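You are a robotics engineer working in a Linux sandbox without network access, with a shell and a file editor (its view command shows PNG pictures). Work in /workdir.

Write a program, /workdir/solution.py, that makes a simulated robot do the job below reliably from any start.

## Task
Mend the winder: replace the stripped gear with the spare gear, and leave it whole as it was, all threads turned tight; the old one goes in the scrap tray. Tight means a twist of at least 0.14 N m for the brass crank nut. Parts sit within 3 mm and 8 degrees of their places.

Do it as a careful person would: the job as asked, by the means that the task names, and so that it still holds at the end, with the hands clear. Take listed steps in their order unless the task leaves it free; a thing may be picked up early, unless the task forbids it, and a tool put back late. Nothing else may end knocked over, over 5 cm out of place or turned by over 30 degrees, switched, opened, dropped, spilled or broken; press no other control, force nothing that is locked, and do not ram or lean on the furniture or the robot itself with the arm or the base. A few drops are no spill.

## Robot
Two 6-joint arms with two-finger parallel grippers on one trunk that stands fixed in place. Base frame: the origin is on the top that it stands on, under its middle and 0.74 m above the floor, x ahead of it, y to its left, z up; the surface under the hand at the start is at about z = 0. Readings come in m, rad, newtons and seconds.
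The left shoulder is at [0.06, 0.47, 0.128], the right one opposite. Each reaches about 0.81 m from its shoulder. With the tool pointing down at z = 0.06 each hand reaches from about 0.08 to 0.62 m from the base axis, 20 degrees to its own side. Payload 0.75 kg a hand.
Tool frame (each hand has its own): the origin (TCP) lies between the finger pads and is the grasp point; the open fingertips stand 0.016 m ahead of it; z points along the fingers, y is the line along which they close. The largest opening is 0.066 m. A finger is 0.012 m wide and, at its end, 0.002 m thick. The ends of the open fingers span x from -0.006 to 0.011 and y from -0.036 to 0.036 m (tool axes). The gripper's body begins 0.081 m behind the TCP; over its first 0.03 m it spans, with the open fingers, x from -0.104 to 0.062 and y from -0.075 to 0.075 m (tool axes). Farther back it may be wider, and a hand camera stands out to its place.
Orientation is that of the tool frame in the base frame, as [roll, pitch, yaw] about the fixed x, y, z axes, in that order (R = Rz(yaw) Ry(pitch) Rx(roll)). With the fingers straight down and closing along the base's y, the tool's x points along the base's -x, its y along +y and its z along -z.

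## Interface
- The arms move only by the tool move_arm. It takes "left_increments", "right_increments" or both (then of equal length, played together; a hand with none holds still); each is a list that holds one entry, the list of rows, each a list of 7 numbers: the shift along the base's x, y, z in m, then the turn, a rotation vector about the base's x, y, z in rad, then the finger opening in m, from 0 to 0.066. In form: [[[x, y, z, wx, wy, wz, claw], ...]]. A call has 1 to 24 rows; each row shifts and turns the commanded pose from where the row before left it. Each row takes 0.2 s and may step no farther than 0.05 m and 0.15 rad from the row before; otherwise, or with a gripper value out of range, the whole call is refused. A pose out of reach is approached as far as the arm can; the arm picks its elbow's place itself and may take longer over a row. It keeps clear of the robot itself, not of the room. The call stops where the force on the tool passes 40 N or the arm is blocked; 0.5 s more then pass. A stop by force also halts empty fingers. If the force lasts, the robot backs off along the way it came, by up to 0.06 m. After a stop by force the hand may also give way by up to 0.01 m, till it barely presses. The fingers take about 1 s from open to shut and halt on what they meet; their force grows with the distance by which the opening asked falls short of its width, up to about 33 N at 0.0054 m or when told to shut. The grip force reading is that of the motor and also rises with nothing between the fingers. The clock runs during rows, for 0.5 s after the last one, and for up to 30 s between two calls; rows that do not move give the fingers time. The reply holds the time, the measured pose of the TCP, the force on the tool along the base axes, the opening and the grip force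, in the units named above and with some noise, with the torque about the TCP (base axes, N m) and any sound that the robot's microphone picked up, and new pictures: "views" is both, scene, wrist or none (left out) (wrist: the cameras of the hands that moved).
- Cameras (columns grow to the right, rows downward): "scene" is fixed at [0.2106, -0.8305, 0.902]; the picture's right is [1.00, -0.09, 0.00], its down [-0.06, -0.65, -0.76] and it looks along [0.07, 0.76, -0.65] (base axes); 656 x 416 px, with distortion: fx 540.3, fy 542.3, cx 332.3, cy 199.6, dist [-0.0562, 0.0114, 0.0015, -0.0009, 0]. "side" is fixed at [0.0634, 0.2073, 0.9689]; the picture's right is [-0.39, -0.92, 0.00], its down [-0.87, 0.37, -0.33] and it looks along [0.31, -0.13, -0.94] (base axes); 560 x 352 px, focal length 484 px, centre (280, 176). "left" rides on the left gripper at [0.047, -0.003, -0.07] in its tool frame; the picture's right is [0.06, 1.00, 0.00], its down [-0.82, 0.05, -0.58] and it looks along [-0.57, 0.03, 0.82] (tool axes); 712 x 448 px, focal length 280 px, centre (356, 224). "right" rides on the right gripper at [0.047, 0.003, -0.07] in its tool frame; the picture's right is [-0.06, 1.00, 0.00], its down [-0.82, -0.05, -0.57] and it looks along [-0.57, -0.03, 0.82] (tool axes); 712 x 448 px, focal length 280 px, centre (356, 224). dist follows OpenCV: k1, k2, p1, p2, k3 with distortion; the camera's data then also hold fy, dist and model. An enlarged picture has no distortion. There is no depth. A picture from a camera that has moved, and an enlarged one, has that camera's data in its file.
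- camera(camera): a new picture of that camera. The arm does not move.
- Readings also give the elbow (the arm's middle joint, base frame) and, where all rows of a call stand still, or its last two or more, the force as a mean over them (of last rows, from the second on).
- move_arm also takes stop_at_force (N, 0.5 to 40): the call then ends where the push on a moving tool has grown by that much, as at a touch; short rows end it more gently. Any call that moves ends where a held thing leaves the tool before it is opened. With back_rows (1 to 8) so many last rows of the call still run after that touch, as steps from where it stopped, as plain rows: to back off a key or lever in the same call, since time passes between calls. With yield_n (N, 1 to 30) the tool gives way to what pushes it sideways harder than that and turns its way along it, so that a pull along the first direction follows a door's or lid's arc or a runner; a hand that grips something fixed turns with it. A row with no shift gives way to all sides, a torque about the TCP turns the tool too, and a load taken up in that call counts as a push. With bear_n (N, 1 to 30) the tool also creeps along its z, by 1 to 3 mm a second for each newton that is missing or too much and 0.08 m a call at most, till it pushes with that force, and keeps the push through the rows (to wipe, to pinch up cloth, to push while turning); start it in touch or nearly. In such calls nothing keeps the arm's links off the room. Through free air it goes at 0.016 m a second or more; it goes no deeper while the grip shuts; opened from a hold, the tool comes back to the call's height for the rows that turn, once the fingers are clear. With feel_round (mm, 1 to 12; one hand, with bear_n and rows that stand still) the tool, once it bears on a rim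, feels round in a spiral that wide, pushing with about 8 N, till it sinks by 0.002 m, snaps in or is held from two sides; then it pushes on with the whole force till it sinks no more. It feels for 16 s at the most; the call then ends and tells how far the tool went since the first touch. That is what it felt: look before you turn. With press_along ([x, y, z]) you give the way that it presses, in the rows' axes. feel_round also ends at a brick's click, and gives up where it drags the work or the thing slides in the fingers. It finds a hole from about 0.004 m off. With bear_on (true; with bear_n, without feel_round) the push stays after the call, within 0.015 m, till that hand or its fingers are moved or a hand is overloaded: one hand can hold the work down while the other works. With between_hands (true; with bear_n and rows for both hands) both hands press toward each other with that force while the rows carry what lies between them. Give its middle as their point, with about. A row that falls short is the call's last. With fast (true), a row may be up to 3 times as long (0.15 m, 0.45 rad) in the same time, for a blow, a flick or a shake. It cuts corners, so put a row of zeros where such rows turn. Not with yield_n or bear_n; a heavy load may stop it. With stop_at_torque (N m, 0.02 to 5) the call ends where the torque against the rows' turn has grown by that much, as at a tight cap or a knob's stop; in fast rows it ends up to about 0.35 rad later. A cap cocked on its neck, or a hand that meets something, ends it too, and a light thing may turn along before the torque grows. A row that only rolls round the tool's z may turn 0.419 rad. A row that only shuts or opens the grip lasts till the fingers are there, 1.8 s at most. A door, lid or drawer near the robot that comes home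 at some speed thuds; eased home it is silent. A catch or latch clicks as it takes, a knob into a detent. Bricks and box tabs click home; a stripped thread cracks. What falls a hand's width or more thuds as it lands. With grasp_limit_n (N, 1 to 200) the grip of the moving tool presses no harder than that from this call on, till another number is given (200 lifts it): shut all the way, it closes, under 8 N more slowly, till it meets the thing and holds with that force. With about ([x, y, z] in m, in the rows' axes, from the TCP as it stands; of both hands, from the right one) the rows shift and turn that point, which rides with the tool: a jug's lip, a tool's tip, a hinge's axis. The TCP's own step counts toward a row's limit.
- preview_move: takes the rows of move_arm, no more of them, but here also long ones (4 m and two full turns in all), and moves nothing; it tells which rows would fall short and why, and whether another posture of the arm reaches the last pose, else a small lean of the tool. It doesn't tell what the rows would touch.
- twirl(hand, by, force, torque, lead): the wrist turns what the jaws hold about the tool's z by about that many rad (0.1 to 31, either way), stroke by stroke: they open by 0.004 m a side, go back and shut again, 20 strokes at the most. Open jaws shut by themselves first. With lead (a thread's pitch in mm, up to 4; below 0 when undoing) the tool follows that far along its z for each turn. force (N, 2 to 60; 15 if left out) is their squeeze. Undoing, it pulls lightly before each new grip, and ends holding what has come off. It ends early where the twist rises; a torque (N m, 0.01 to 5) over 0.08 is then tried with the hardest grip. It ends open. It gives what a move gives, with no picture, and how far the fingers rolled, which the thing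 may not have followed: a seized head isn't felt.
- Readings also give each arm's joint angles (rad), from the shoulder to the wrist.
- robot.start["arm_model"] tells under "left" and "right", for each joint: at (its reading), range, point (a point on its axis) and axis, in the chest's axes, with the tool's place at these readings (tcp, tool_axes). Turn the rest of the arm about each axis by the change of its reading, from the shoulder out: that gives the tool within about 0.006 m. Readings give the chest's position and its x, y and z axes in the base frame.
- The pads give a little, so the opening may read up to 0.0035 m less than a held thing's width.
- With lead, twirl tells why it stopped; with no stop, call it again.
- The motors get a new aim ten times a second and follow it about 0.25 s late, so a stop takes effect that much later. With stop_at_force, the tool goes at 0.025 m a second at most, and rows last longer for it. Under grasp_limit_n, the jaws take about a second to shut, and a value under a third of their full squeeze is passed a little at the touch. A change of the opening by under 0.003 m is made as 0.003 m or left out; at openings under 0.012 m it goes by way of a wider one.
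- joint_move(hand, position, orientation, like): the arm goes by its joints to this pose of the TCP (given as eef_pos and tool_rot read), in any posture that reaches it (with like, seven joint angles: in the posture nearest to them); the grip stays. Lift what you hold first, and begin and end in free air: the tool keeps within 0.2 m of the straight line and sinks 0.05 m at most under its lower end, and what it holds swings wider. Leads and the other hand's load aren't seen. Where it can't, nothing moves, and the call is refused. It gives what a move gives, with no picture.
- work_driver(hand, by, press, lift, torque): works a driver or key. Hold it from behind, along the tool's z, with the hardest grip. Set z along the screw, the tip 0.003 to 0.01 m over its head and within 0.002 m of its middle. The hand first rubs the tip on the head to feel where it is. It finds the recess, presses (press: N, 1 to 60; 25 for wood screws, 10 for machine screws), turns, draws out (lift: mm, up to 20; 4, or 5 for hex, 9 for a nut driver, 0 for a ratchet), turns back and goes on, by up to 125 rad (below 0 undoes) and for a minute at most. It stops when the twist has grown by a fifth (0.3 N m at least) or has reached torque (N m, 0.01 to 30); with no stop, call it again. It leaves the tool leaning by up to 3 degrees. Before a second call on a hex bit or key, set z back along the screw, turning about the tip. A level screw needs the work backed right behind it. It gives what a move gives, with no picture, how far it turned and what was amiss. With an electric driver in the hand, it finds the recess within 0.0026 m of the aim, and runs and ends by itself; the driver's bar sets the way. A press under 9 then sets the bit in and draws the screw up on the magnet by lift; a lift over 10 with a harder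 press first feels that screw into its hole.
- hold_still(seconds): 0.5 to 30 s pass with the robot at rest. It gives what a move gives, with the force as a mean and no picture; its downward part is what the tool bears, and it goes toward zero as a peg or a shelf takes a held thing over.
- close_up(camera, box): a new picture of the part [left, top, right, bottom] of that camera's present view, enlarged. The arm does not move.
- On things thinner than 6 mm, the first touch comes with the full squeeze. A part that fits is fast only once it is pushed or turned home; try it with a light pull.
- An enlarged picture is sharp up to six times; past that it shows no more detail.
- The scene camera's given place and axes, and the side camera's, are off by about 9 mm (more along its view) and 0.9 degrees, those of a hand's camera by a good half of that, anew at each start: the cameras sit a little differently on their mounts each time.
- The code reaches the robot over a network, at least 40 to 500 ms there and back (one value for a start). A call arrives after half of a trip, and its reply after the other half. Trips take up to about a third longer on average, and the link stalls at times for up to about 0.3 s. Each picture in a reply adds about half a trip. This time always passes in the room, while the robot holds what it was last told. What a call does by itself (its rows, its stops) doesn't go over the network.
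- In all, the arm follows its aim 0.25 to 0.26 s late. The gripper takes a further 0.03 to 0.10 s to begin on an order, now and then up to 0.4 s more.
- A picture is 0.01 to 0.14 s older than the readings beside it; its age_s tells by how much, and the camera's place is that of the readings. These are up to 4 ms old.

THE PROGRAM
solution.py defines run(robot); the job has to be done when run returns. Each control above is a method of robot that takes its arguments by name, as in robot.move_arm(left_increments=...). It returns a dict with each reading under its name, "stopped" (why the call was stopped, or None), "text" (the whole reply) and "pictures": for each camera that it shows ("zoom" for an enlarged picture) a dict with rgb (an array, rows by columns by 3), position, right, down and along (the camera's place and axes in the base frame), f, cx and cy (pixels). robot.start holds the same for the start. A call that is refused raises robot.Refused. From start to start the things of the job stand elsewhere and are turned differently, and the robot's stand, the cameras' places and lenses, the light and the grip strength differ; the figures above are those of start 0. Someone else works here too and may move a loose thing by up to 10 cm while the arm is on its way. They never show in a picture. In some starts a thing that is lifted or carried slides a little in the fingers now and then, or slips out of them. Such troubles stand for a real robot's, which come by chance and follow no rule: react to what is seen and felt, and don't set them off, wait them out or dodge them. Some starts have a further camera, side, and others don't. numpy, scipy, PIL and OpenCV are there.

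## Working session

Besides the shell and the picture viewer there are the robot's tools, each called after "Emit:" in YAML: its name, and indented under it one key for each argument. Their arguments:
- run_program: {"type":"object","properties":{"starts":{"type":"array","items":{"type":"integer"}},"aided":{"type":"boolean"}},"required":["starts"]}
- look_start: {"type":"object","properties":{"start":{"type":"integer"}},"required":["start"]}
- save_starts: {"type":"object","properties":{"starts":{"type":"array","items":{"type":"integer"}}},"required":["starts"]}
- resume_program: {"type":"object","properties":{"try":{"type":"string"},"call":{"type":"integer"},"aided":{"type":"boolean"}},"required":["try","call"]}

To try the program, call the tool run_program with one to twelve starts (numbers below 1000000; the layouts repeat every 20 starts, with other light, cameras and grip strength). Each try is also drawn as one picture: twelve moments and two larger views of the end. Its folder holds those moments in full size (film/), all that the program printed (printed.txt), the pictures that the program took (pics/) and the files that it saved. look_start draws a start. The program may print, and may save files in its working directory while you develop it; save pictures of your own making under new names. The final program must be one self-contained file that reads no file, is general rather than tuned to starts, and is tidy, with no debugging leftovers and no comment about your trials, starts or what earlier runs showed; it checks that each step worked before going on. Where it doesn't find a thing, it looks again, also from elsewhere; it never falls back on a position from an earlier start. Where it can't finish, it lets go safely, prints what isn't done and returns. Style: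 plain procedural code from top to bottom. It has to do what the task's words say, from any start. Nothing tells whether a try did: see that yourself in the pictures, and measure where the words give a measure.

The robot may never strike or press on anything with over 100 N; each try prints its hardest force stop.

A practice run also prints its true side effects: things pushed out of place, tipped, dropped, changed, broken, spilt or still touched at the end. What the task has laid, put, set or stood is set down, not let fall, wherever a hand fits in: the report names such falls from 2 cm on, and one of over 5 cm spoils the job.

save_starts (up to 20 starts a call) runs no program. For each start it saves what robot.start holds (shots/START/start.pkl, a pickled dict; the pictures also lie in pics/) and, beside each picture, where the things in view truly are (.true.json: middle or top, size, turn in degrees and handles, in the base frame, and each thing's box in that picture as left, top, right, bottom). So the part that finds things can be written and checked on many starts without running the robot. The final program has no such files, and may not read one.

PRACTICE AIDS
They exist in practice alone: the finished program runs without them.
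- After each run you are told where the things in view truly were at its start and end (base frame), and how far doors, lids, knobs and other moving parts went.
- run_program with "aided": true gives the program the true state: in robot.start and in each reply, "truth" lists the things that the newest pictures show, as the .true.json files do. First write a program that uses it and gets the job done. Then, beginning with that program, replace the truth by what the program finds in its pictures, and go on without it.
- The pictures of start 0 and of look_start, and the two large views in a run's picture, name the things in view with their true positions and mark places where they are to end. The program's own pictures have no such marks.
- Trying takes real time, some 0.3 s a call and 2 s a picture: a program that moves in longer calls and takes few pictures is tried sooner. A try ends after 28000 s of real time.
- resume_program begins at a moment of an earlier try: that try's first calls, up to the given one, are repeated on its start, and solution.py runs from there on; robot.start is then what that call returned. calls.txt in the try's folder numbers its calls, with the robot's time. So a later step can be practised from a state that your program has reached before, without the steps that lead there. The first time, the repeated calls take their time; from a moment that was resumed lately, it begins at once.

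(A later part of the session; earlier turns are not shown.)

View /workdir/tmp/m1.png

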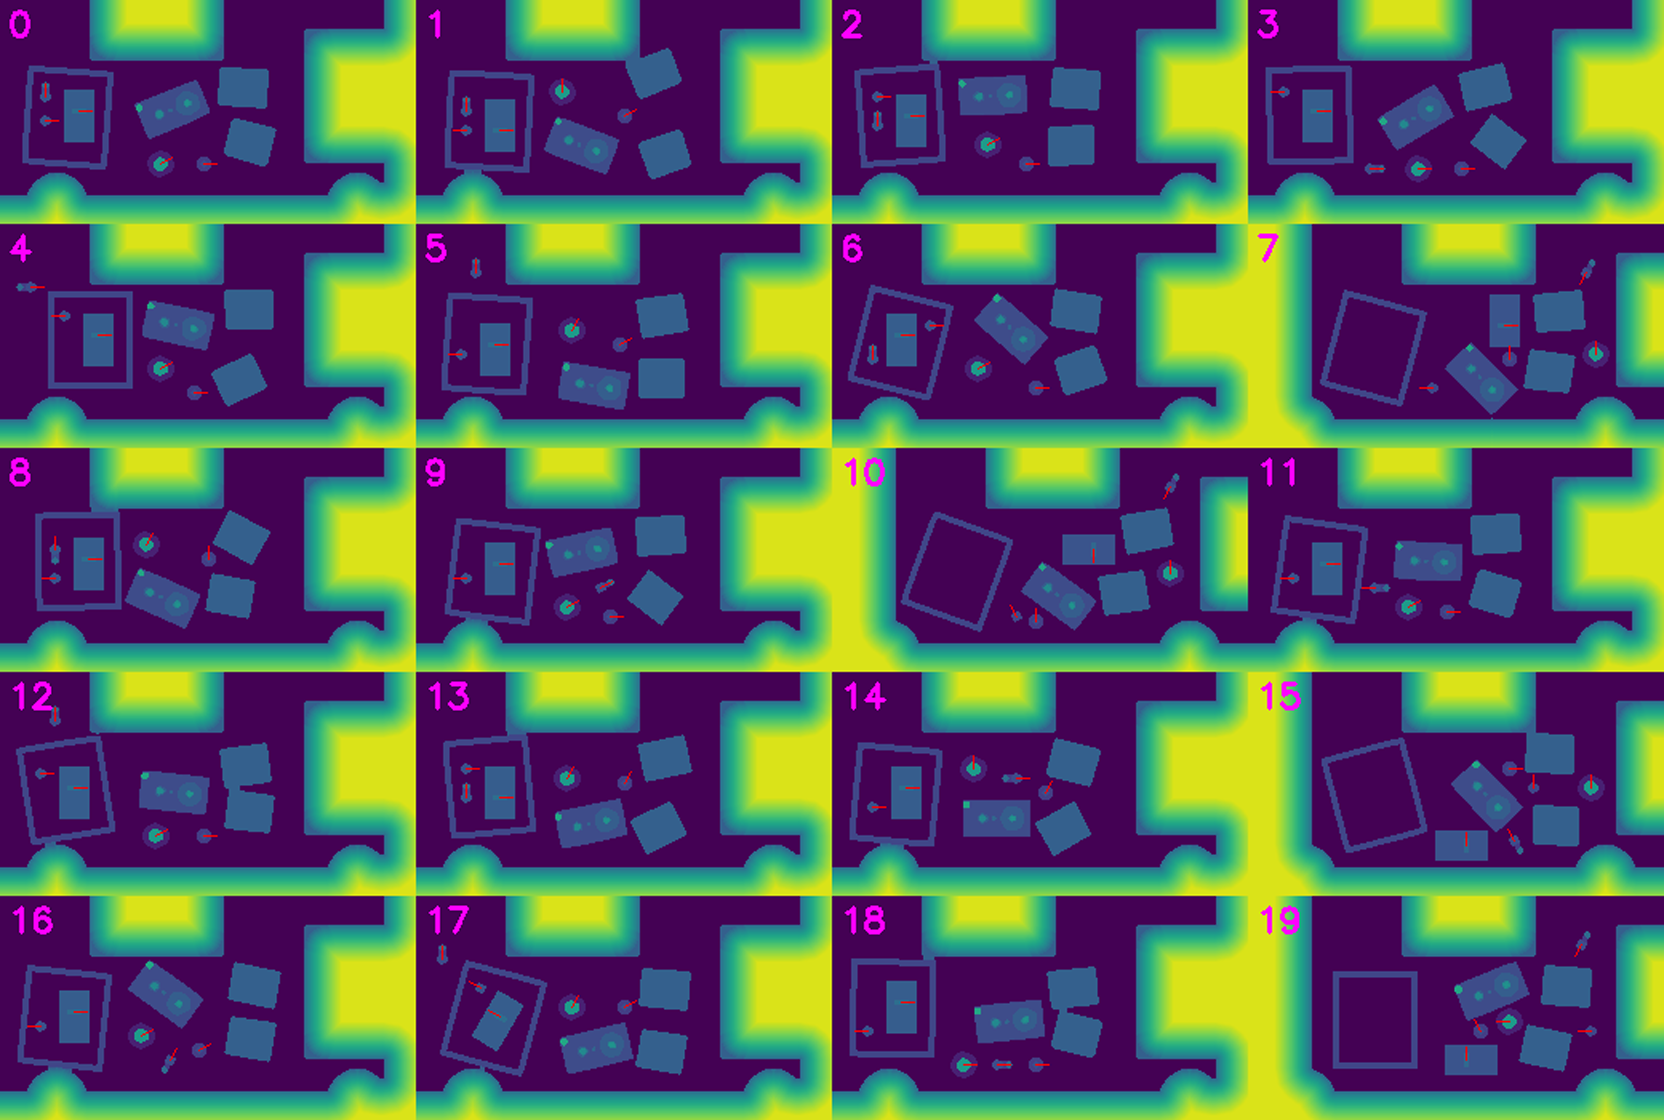

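```bash
cd /workdir; wc -l dev/*.py; cat dev/p1_geom.py
```

```text
   20 dev/an1.py
   21 dev/an10.py
   16 dev/an11.py
   34 dev/an12.py
   13 dev/an13.py
   10 dev/an14.py
   23 dev/an15.py
   12 dev/an16.py
    9 dev/an17.py
   17 dev/an18.py
   18 dev/an19.py
   18 dev/an2.py
   17 dev/an20.py
   35 dev/an21.py
   28 dev/an3.py
   47 dev/an4.py
   13 dev/an5.py
   15 dev/an6.py
   26 dev/an7.py
   16 dev/an8.py
   18 dev/an9.py
   17 dev/dbg.py
   91 dev/grid.py
   25 dev/kin.py
  325 dev/p1_geom.py
  281 dev/p2_arm.py
  217 dev/p3_model.py
  138 dev/p3_old.py
   57 dev/p4_parts.py
  158 dev/p5_room.py
   23 dev/rec.py
    6 dev/shapes0.py
    8 dev/shapes1.py
   78 dev/util.py
    4 dev/vw.py
   13 dev/xp.py
 1867 total
import itertools
from types import SimpleNamespace as Record

import cv2
import numpy as np
from scipy.ndimage import map_coordinates
from scipy.spatial.transform import Rotation


class Failed(Exception):
    """A step that cannot be completed."""


class Mishap(Exception):
    """A step that went wrong and can be tried again."""


# ---------------------------------------------------------------- geometry

UP = np.array([0.0, 0.0, 1.0])


def turn(rotvec):
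    return Rotation.from_rotvec(rotvec).as_matrix()


def pose(rot, pos):
    T = np.eye(4)
    T[:3, :3], T[:3, 3] = rot, pos
    return T


def upright(x=0.0, y=0.0, z=0.0, yaw=0.0):
    return pose(turn(UP * yaw), [x, y, z])


def inv(T):
    return pose(T[:3, :3].T, -T[:3, :3].T @ T[:3, 3])


def apply(T, points):
    return np.asarray(points) @ T[:3, :3].T + T[:3, 3]


def apply_each(poses, points):
    return np.einsum('nab,mb->nma', poses[:, :3, :3], points) + poses[:, None, :3, 3]


def gap(A, B):
    """The shift and the turn that take pose B to pose A."""
    return np.r_[A[:3, 3] - B[:3, 3], Rotation.from_matrix(A[:3, :3] @ B[:3, :3].T).as_rotvec()]


def moved(T, step):
    return pose(turn(step[3:]) @ T[:3, :3], T[:3, 3] + step[:3])


def raised(T, dz):
    return pose(T[:3, :3], T[:3, 3] + UP * dz)


def yaw_of(T):
    return np.arctan2(T[1, 0], T[0, 0])


def tilt_of(T):
    return np.arccos(min(1.0, abs(T[2, 2])))


def wrap(angle, period=2 * np.pi):
    return (angle + period / 2) % period - period / 2


def norm(v):
    return float(np.linalg.norm(v))


def unit(v):
    return v / np.maximum(np.linalg.norm(v, axis=-1, keepdims=True), 1e-12)


def fingers_down(point, heading, lean=0.0):
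    """A hand pose with the fingers down and the hand's camera looking toward the heading."""
    return pose(Rotation.from_euler('xyz', [np.pi, lean, np.pi + heading]).as_matrix(), point)


def heading_of(hand_pose):
    return np.arctan2(-hand_pose[..., 0, 1], hand_pose[..., 1, 1])


# ---------------------------------------------------------------- pictures

def given_pose(picture):
    u, _, vt = np.linalg.svd(np.column_stack([picture[k] for k in ('right', 'down', 'along')]))
    return pose(u @ vt, picture['position'])


def make_view(picture, T, opening=None, grip=None):
    """A picture without distortion, with its camera's pose and, for a hand camera, the fingers' pose in it."""
    rgb, f = np.asarray(picture['rgb']), picture['f']
    centre = np.array([picture['cx'], picture['cy']]) - 0.5
    if picture.get('dist') is not None:
        lens = np.array([[f, 0, centre[0]], [0, picture.get('fy', f), centre[1]], [0, 0, 1]])
        ideal = np.array([[f, 0, centre[0]], [0, f, centre[1]], [0, 0, 1]])
        rgb = cv2.undistort(rgb, lens, np.asarray(picture['dist'], float), None, ideal)
    return Record(rgb=rgb, soft=cv2.GaussianBlur(rgb.astype(np.float32), (0, 0), 0.8), f=f, centre=centre,
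                  T=T, opening=opening, grip=grip, exact=False)


def project(view, points):
    c = apply(inv(view.T), points)
    return view.centre + view.f * c[..., :2] / np.maximum(c[..., 2:], 1e-3)


def rays(view, pixels):
    """Directions, in the camera's frame, of the rays through these pixels."""
    pixels = np.atleast_2d(pixels)
    return np.column_stack([(pixels - view.centre) / view.f, np.ones(len(pixels))])


def on_level(view, pixels, z):
    d = rays(view, pixels) @ view.T[:3, :3].T
    return view.T[:3, 3] + d * ((z - view.T[2, 3]) / np.minimum(d[:, 2], -1e-3))[:, None]


def sample(image, pixels):
    flat = pixels.reshape(-1, 2)
    values = [map_coordinates(image[..., c], [flat[:, 1], flat[:, 0]], order=1, mode='nearest') for c in range(3)]
    return np.stack(values, -1).reshape(pixels.shape[:-1] + (3,))


def inside(view, pixels, margin=0):
    h, w = view.rgb.shape[:2]
    return np.all((pixels >= margin) & (pixels <= np.array([w, h]) - 1 - margin), axis=-1)


# ---------------------------------------------------------------- the camera's true pose, from the mat's grid

GRID = 0.05


def is_mat(colours):
    r, g, b = colours[..., 0], colours[..., 1], colours[..., 2]
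    return (g > 1.08 * r + 2) & (g > 1.05 * b) & (g > 45)


def grid_marks(view):
    """Rays to points on the mat's thin lines, and the lines' directions in the picture."""
    mat = is_mat(cv2.GaussianBlur(view.soft, (0, 0), 1.3)).astype(np.uint8)
    mat = cv2.erode(mat, np.ones((9, 9), np.uint8), borderValue=0) > 0
    if mat.sum() < 2000:
        return np.zeros((0, 3)), np.zeros((0, 3))
    grey = cv2.GaussianBlur(np.log(view.soft @ np.float32([0.45, 0.35, 0.2]) + 10), (0, 0), 1.15)
    gy, gx = np.gradient(grey)
    gxy, gxx = np.gradient(gx)
    gyy = np.gradient(gy, axis=0)
    angle = 0.5 * np.arctan2(-2 * cv2.GaussianBlur(gxy, (0, 0), 2), cv2.GaussianBlur(gyy - gxx, (0, 0), 2))
    nx, ny = np.cos(angle), np.sin(angle)
    bend = -(gxx * nx * nx + 2 * gxy * nx * ny + gyy * ny * ny)
    off = (gx * nx + gy * ny) / np.maximum(bend, 1e-9)
    keep = mat & (bend > max(4.5 * np.median(np.abs(bend[mat])), 0.0015))
    keep &= (np.abs(off * nx) < 0.55) & (np.abs(off * ny) < 0.55)
    _, label, stats, _ = cv2.connectedComponentsWithStats(keep.astype(np.uint8))
    keep &= (stats[:, cv2.CC_STAT_AREA] >= 8)[label]
    y, x = np.nonzero(keep)
    nx, ny, off = nx[keep], ny[keep], off[keep]
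    return rays(view, np.column_stack([x + off * nx, y + off * ny])), np.column_stack([-ny, nx, 0 * nx])


def marks_on_mat(T, marks, along):
    """Where the marks lie on the mat, the axis (0 or 1) on which each one's line is fixed, and which are usable."""
    d, t = marks @ T[:3, :3].T, along @ T[:3, :3].T
    fall = np.minimum(d[:, 2], -0.25)
    points = T[:3, 3] - d * (T[2, 3] / fall)[:, None]
    t = np.abs(unit(t - d * (t[:, 2] / fall)[:, None]))
    return points, (t[:, 0] > t[:, 1]).astype(int), (d[:, 2] < -0.25) & (t[:, :2].min(1) < 0.3)


def grid_search(guess, marks, along, phase):
    """A rough camera pose: the turn from the lines' directions, height and place from their spacing."""
    rot, planes, rows = guess[:3, :3], unit(np.cross(marks, along)), np.arange(len(marks))
    for scale in (0.12, 0.08, 0.05, 0.04, 0.03, 0.03):
        normals = planes @ rot.T
        axis = np.argmin(np.abs(normals[:, :2]), 1)
        miss, J = normals[rows, axis], np.cross(normals, np.eye(3)[axis])
        weight = 1 / (1 + (miss / scale) ** 2) ** 2
        rot = turn(-np.linalg.solve(J.T @ (J * weight[:, None]) + np.eye(3), J.T @ (weight * miss))) @ rot
    few = slice(None, None, max(1, len(marks) // 500))
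    heights = guess[2, 3] + np.arange(-0.03, 0.031, 0.002)
    best, found = -1, guess
    for a in np.radians([-2, -1, 0, 1, 2]):
        for b in np.radians([-2, -1, 0, 1, 2]):
            trial = turn([a, b, 0]) @ rot
            points, axis, ok = marks_on_mat(pose(trial, UP), marks[few], along[few])
            ok &= np.hypot(points[:, 0], points[:, 1]) < 1.6
            waves = np.array([np.exp(2j * np.pi / GRID * np.outer(heights, points[ok & (axis == k), k])).sum(1)
                              for k in (0, 1)])
            i = np.argmax(np.abs(waves).sum(0))
            if np.abs(waves[:, i]).sum() > best:
                best = np.abs(waves[:, i]).sum()
                xy = phase - np.angle(waves[:, i]) * GRID / (2 * np.pi)
                found = pose(trial, [*(guess[:2, 3] + wrap(xy - guess[:2, 3], GRID)), heights[i]])
    return found


def grid_fit(view, T, marks, along, phase):
    """The camera pose that lays the marks on the grid, the weight of that fit and the share of marks that fit."""
    rows = np.arange(len(marks))
    for scale in (4, 3, 2, 1.5, 1, 0.7, 0.7, 0.5):
        points, axis, ok = marks_on_mat(T, marks, along)
        points[rows, axis] -= wrap(points[rows, axis] - phase[axis], GRID)
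        line, d = np.eye(3)[1 - axis], marks @ T[:3, :3].T
        normals = np.cross(points - T[:3, 3], line)
        pixels = view.f / np.linalg.norm((normals @ T[:3, :3])[:, :2], axis=1)
        miss = pixels * np.sum(normals * d, 1)
        J = pixels[:, None] * np.column_stack([np.cross(d, line), np.cross(d, normals)])
        weight = ok / (1 + (miss / scale) ** 2) ** 2
        info = J.T @ (J * weight[:, None]) + np.diag([1e4] * 3 + [1e3] * 3)
        T = moved(T, -np.linalg.solve(info, J.T @ (weight * miss)))
    return T, info, np.mean(ok & (np.abs(miss) < 1))


def grid_pose(view, phase):
    """The camera's true pose near view.T and its covariance, or None where too little of the grid shows."""
    marks, along = grid_marks(view)
    if len(marks) < 150:
        return None
    T, info, share = grid_fit(view, view.T, marks, along, phase)
    if share < 0.7:
        other = grid_fit(view, grid_search(view.T, marks, along, phase), marks, along, phase)
        if other[2] > share + 0.05:
            T, info, share = other
    return (T, 2.0 * np.linalg.inv(info)) if share > 0.5 else None


# ---------------------------------------------------------------- the fingers in a hand camera's picture
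# The grip frame has the tool's axes and lies on the last joint's axis, level with the very ends of the fingers.

FINGER = np.array([[0.0138, 0.0160, -0.03], [0.0083, 0.0015, 0], [0.0083, -0.0001, 0],
                   [-0.0017, -0.0001, 0], [-0.0124, 0.0029, -0.03]])


def finger_outline(opening, side):
    return (FINGER + [0, opening / 2, 0]) * [1, side, 1]


def behind_fingers(view, pixels, margin=2.5):
    hidden = np.zeros(pixels.shape[:-1], bool)
    if view.grip is not None:
        for side in (-1, 1):
            outline = project(view, apply(view.T @ view.grip, finger_outline(view.opening, side)))
            within = np.ones_like(hidden)
            for a, b in zip(outline[:-1], outline[1:]):
                within &= (pixels - a) @ unit(np.array([b[1] - a[1], a[0] - b[0]])) * side > -margin
            hidden |= within
    return hidden


def peak(response, reach):
    """The offset and height of the highest point in each row, for rows sampled every half pixel."""
    rows = np.arange(len(response))
    i = np.clip(np.argmax(response, 1), 1, response.shape[1] - 2)
    a, b, c = response[rows, i - 1], response[rows, i], response[rows, i + 1]
    offset = (i + np.clip(0.5 * (a - c) / np.minimum(a - 2 * b + c, -1e-6), -1, 1)) / 2 - reach
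    return offset, np.where((b >= a) & (b >= c), b, 0)


def slopes(view, pixels, normals, reach):
    """The change of colour along each normal, every half pixel from -reach to reach."""
    steps = np.arange(-2 * reach - 1, 2 * reach + 2) / 2
    profile = sample(view.soft, pixels[:, None] + steps[:, None] * normals[:, None])
    return profile[:, 2:] - profile[:, :-2]


def edge_normals(view, points, tangents):
    pixels = project(view, points)
    along = unit(project(view, points + 1e-4 * tangents) - pixels)
    return pixels, np.column_stack([-along[:, 1], along[:, 0]])


def edge_rows(view, points, normals, centre):
    """How far each point moves along its normal in the picture, for a shift and a turn about the centre."""
    c = apply(inv(view.T), points)
    push = np.column_stack([normals, -np.sum(normals * c[:, :2], 1) / c[:, 2]]) * (view.f / c[:, 2:])
    push = push @ view.T[:3, :3].T
    return np.column_stack([push, np.cross(points - centre, push)])


def fit_grip(views, nominal):
    """The grip frame in the camera's frame, from the fingers' dark outline, and the share of it that fits."""
    def outline(view):
        points, tangents = [], []
        for side in (-1, 1):
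            corners = finger_outline(view.opening, side)
            for a, b, count in zip(corners[:-1], corners[1:], (30, 1, 14, 30)):
                points.append(a + np.outer(np.linspace(0, 1, count + 2)[1:-1], b - a))
                tangents.append(np.tile(unit(b - a) * side, (count, 1)))
        return np.vstack(points), np.vstack(tangents)

    def contrast(grip):
        total = 0
        for view, (points, tangents) in zip(views, outlines):
            pixels, normals = edge_normals(view, apply(grip, points), tangents @ grip[:3, :3].T)
            light = sample(view.soft, np.stack([pixels + 4 * normals, pixels - 4 * normals])).max(-1)
            total += np.clip(light[0] - light[1], -60, 60).sum()
        return total

    views = [Record(**{**vars(view), 'T': np.eye(4)}) for view in views]
    outlines = [outline(view) for view in views]
    across, deep = np.arange(-0.016, 0.0161, 0.002), np.arange(-0.024, 0.0241, 0.006)
    grip = max((pose(nominal[:3, :3], nominal[:3, 3] + [x, y, z]) for x in across for y in across for z in deep),
               key=contrast)
    firm = np.diag(1 / np.array([0.01] * 3 + [0.01] * 3) ** 2)
    for reach in (10, 10, 6, 4, 3, 3, 2):
        info, pull, fits = firm.copy(), firm @ gap(nominal, grip), []
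        for view, (points, tangents) in zip(views, outlines):
            points = apply(grip, points)
            pixels, normals = edge_normals(view, points, tangents @ grip[:3, :3].T)
            offset, strength = peak(slopes(view, pixels, normals, reach).mean(-1), reach)
            weight = (strength > 5) * inside(view, pixels, 2) / (1 + (4 * offset / reach) ** 2) ** 2
            J = edge_rows(view, points, normals, grip[:3, 3])
            info, pull = info + J.T @ (J * weight[:, None]), pull + J.T @ (weight * offset)
            fits.append((strength > 5) & (np.abs(offset) < 0.8))
        grip = moved(grip, np.linalg.solve(info, pull))
    return grip, np.mean(np.concatenate(fits))
```

```bash
cd /workdir; cat dev/p2_arm.py
```

```text
from p1_geom import *
#---8<---

# ---------------------------------------------------------------- the arms
# The motors' readings are some millimetres and degrees off. Every hand picture that shows the grid refines a
# linear model of that error. Each joint sags under the arm's weight and stops short of its command by its
# friction; the commands make up for both, and end in the middle of the friction's band, where nothing creeps.

JOINTS = [0, 1, 3, 4, 5, 6]
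TIP = upright(0.0, 0.0, 0.016)
WIDE = 0.066
WRIST = 0.216
LONGEST = 0.592
FRICTION = np.array([2.3, 15, 6, 2.3, 4, 3]) * 1e-3
SCATTER = np.array([0.6] * 3 + [2.0] * 3) * 1e-3
SAG = np.array([0, 0.052, 0.02, 0, 0, 0])
ERROR_SIZE = np.array([0.025] * 6 + [0.002] * 3 + [0.01] * 3 + [0.008] * 3 + [0.008] * 3 + [0.04] * 4)
ERROR_DRIFT = np.array([0] * 6 + [1e-4] * 3 + [4e-4] * 3 + [0] * 10)


def tool_reading(reply, name):
    return pose(Rotation.from_euler('xyz', reply[name + '_tool_rot']).as_matrix(), reply[name + '_eef_pos'])


def make_arm(robot, name, mat):
    start = robot.start
    model, chest = start['arm_model'][name], pose(np.transpose(start['chest axes']), start['chest position'])
    tool = pose(chest[:3, :3] @ np.transpose(model['tool_axes']), apply(chest, model['tcp']))
    arm = Record(robot=robot, name=name, mat=mat, zero=np.array(model['at'])[JOINTS], zero_tool=tool,
                 limits=np.array(model['range'])[JOINTS], points=apply(chest, model['point'])[JOINTS],
                 axes=unit(np.array(model['axis'])[JOINTS] @ chest[:3, :3].T),
                 claw=WIDE, error=np.zeros(len(ERROR_SIZE)), doubt=np.diag(ERROR_SIZE ** 2), held=None, hold=None,
                 mount=inv(tool_reading(start, name)) @ given_pose(start['pictures'][name]))
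    arm.grip = inv(arm.mount) @ TIP
    take_readings(arm, start)
    arm.command = chain(arm, at_rest(arm, arm.q))[0]
    return arm


def chain(arm, q):
    """The tool's pose as read at these joint angles, and each joint's place and axis."""
    T, points, axes = np.eye(4), [], []
    for point, axis, rot in zip(arm.points, arm.axes, turn(arm.axes * (q - arm.zero)[:, None])):
        points.append(apply(T, point))
        axes.append(T[:3, :3] @ axis)
        T = T @ pose(rot, point - rot @ point)
    return T @ arm.zero_tool, np.array(points), np.array(axes)


def jacobian(points, axes, at):
    return np.vstack([np.cross(axes, at - points).T, axes.T])


def at_rest(arm, q):
    """The joint command under which the arm would rest at q if it had no friction."""
    _, points, axes = chain(arm, q)
    return q - SAG * np.sum(np.cross(points[4] - points, -UP) * axes, 1)


def error_terms(T, points, axes):
    """How the grip's pose answers to joint offsets, the hand's and the stand's seat, and the links' sag."""
    J, rot, none = jacobian(points, axes, T[:3, 3]), T[:3, :3], np.zeros((3, 3))
    lever = np.sum(np.cross((points[4] + T[:3, 3]) / 2 - points, -UP) * axes, 1)
    return np.hstack([J, np.block([[rot, none], [none, rot]]), np.eye(6)[:, :3],
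                      jacobian(np.zeros((3, 3)), np.eye(3), T[:3, 3]), (J * lever)[:, 1:5]])


def true_grip(arm, q):
    T, points, axes = chain(arm, q)
    T = T @ TIP
    return moved(T, error_terms(T, points, axes) @ arm.error), points, axes


def solve_joints(arm, goal, q, forward=true_grip):
    """Joint angles near q that bring the grip (or, with forward=chain, the tool as read) to the goal."""
    for _ in range(60):
        T, points, axes = forward(arm, q)
        miss, J = gap(goal, T), jacobian(points, axes, T[:3, 3])
        if np.abs(miss).max() < 2e-5:
            break
        step = np.linalg.solve(J.T @ J + 1e-5 * np.eye(6), J.T @ miss)
        q = q + step * min(1.0, 0.3 / np.abs(step).max())
    return q


def take_readings(arm, reply):
    arm.q = solve_joints(arm, tool_reading(reply, arm.name), np.array(reply[arm.name + '_joint angles'])[JOINTS], chain)
    arm.opening = reply[arm.name + '_grip_width']


def grip_pose(arm):
    return true_grip(arm, arm.q)[0]


def learn_error(arm, camera, covariance):
    T, points, axes = chain(arm, arm.q)
    T, seen = T @ TIP, camera @ arm.grip
    lever = np.eye(6)
    lever[:3, 3:] = np.cross(np.eye(3), seen[:3, 3] - camera[:3, 3]).T
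    noise = lever @ covariance @ lever.T + np.diag([1.5e-4] * 3 + [8e-4] * 3) ** 2
    terms, doubt = error_terms(T, points, axes), arm.doubt + np.diag(ERROR_DRIFT ** 2)
    spread, news = terms @ doubt @ terms.T + noise, gap(seen, T) - terms @ arm.error
    if news @ np.linalg.solve(spread, news) > 400:
        arm.doubt = doubt + np.diag(10 * ERROR_DRIFT) ** 2
        return False
    gain = doubt @ terms.T @ np.linalg.inv(spread)
    arm.error, arm.doubt = arm.error + gain @ news, doubt - gain @ terms @ doubt
    return True


def hand_view(arm, reply):
    """The hand camera's picture in a reply, with the camera's true pose."""
    picture = reply['pictures'][arm.name]
    view = make_view(picture, grip_pose(arm) @ inv(arm.grip), arm.opening, arm.grip)
    found = grid_pose(view, arm.mat.phase)
    if found is not None and learn_error(arm, *found):
        sharp = np.diag(found[1])[:3].max() < 3e-4 ** 2
        view.T, view.exact = found[0] if sharp else grip_pose(arm) @ inv(arm.grip), True
    view.given = given_pose(picture)
    return view


def look(arm):
    view = hand_view(arm, send(arm, [arm.command], views='wrist'))
    if arm.held is not None:
        arm.held.T = view.T @ arm.grip @ arm.hold
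    return view


def enlarge(arm, view, point, size):
    """An enlarged picture of what lies within size of the point, the hand not having moved since the view."""
    h, w = view.rgb.shape[:2]
    half = np.array([w / h, 1.0]) * np.clip(view.f * size / apply(inv(view.T), point)[2], h / 12, h / 2.2)
    middle = np.clip(project(view, point), half, np.array([w, h]) - half)
    box = [int(round(v)) for v in np.r_[middle - half, middle + half]]
    picture = arm.robot.close_up(camera=arm.name, box=box)['pictures']['zoom']
    return make_view(picture, view.T @ inv(view.given) @ given_pose(picture), view.opening, view.grip)


def send(arm, commands, claws=None, **options):
    """Play these commanded tool poses, one a row."""
    claws = [arm.claw] * len(commands) if claws is None else claws
    rows, previous = [], arm.command
    for command, claw in zip(commands, claws):
        step = gap(command, previous)
        rolling = norm(step[:3]) < 1e-6 and norm(np.cross(step[3:], command[:3, 2])) < 1e-6
        parts = int(max(norm(step[:3]) / 0.048, norm(step[3:]) / (0.41 if rolling else 0.145))) + 1
        for left in range(parts, 0, -1):
            row = (step / parts if rolling else gap(command, arm.command) / left)
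            row = np.r_[row[:3].round(4), row[3:].round(3)]
            rows.append([*map(float, row), float(np.clip(claw, 0, WIDE))])
            arm.command = moved(arm.command, row)
        previous = command
    arm.claw = claws[-1]
    for first in range(0, len(rows), 24):
        reply = arm.robot.move_arm(**{arm.name + '_increments': [rows[first:first + 24]]}, **options)
        take_readings(arm, reply)
        if reply['stopped']:
            arm.command = tool_reading(reply, arm.name)
            raise Mishap(f'the {arm.name} arm was stopped: {reply["stopped"]}')
        if arm.held is not None and arm.opening < arm.held.width - 0.005:
            raise Mishap(f'the {arm.held.name} has left the fingers')
    return reply


def span(arm, T):
    """How far the wrist lies from the shoulder in this grip pose, or in each of these."""
    return np.linalg.norm(T[..., :3, 3] - WRIST * T[..., :3, 2] - arm.points[1], axis=-1)


def bearing(arm, T):
    return np.arctan2(T[..., 1, 3] - arm.points[1][1], T[..., 0, 3] - arm.points[1][0])


def twist(arm, T):
    """The last joint's turn in this grip pose."""
    return wrap(heading_of(T) - bearing(arm, T))


def within_reach(arm, T):
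    """The pose, leaning outward if the arm would be too short for it."""
    axis = np.cross(T[:3, 3] - arm.points[1], UP)
    for lean in np.arange(0, 0.7, 0.004):
        leaning = pose(turn(unit(axis) * lean) @ T[:3, :3], T[:3, 3])
        if span(arm, leaning) < LONGEST:
            return leaning
    raise Failed(f'the {arm.name} arm cannot reach {T[:3, 3].round(2)}')


def line_of_poses(arm, start, goal, step):
    """Poses along the straight line to the goal, turning the way that the last joint allows."""
    spin = wrap(bearing(arm, goal) - bearing(arm, start)) + twist(arm, goal) - twist(arm, start)
    rest = gap(goal, pose(turn(UP * spin) @ start[:3, :3], start[:3, 3]))
    count = int(max(norm(rest[:3]) / step, (abs(spin) + norm(rest[3:])) / min(0.13, 12 * step))) + 1
    return np.array([pose(turn(UP * spin * (s - 1)) @ turn(rest[3:] * s) @ turn(UP * spin) @ start[:3, :3],
                          start[:3, 3] + s * rest[:3]) for s in np.arange(1, count + 1) / count])


def follow(arm, path, learn=True, relax=True, dwell=1, least=0.001, **options):
    """Take the joints along the path, and from where they end learn how far the command has drifted."""
    mark, way, orders = path[0], np.zeros(6), []
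    for i, q in enumerate(path[1:]):
        ahead = path[min(i + 3, len(path) - 1)] - mark
        going = np.abs(ahead) > least
        way = np.where(going, np.sign(ahead), way)
        if i == 0:
            orders.append(at_rest(arm, mark) + way * FRICTION)
        mark = np.where(going, q, mark)
        orders.append(at_rest(arm, mark) + way * FRICTION)
    orders += orders[-1:] * dwell + [at_rest(arm, mark)] * relax
    reply = send(arm, [chain(arm, order)[0] for order in orders], **options)
    if learn:
        miss, went = arm.q - mark, (arm.q - path[0]) * way
        band = np.where(way == 0, FRICTION, 0)
        drift = np.where((way == 0) | (went > 0.002), 0.5, 0.8) * (miss - np.clip(miss, -band, band))
        arm.command = chain(arm, orders[-1] + drift)[0]
    return reply


def move(arm, goal, step=0.025, **options):
    """Take the grip straight to the goal, by at most step a row."""
    path = [arm.q]
    for T in line_of_poses(arm, grip_pose(arm), goal, step):
        path.append(solve_joints(arm, within_reach(arm, T), path[-1]))
    return follow(arm, np.array(path), **options)


def settle(arm, goal, across=0.0006, height=0.001, angle=0.015, tries=8):
    """Bring the grip this near to the goal, stirring as few joints as will do."""
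    goal, allowed = within_reach(arm, goal), np.array([across, across, height] + [angle] * 3)
    for _ in range(tries):
        T, points, axes = true_grip(arm, arm.q)
        miss, J = gap(goal, T) / allowed, jacobian(points, axes, T[:3, 3])
        if max(norm(miss[:2]), abs(miss[2]), norm(miss[3:])) < 1:
            return True
        scatter, best = np.linalg.solve(J, np.diag(SCATTER)), None
        for used in map(np.array, itertools.product((False, True), repeat=6)):
            A = J * used / allowed[:, None]
            change = np.linalg.solve(A.T @ A + np.eye(6), A.T @ miss)
            left = np.abs(miss - A @ change)
            cost = np.sum((A @ scatter) ** 2) + np.sum(left ** 2) + 60 * np.sum(np.maximum(left - 0.55, 0))
            if used.any() and (best is None or cost < best[0]):
                best = cost, change
        follow(arm, np.array([arm.q, arm.q + best[1]]), least=1e-5)
    return False


def swing(arm, q, dz):
    """The joint angles after the shoulder alone has raised the grip by dz."""
    T, points, axes = true_grip(arm, q)
    return q + np.eye(6)[1] * dz / jacobian(points, axes, T[:3, 3])[2, 1]


def over(arm, goal, height):
    """The pose from which the shoulder alone lowers the grip by height to the goal."""
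    return true_grip(arm, swing(arm, solve_joints(arm, within_reach(arm, goal), arm.q), height))[0]


def dip(arm, depth):
    """Lower the grip by the shoulder alone, which presses gently and straight; gives how far it went."""
    before = grip_pose(arm)[2, 3]
    follow(arm, np.linspace(arm.q, swing(arm, arm.q, -depth), 4), learn=False, least=1e-5)
    return before - grip_pose(arm)[2, 3]


def set_fingers(arm, opening, **options):
    return send(arm, [arm.command] * 2, [opening] * 2, **options)


def calibrate_hands(arms):
    """Find each hand's fingers in its camera, and tie the mat's grid to the base frame."""
    waves = np.zeros(2, complex)
    for arm in arms:
        picture = arm.robot.start['pictures'][arm.name]
        arm.grip, share = fit_grip([make_view(picture, np.eye(4), arm.opening)], arm.grip)
        view = make_view(picture, grip_pose(arm) @ inv(arm.grip))
        found = grid_pose(view, np.zeros(2))
        if found is not None:
            waves += np.exp(2j * np.pi / GRID * gap(grip_pose(arm), found[0] @ arm.grip)[:2])
    arms[0].mat.phase = np.angle(waves) * GRID / (2 * np.pi)
    return [hand_view(arm, arm.robot.start) for arm in arms]
```

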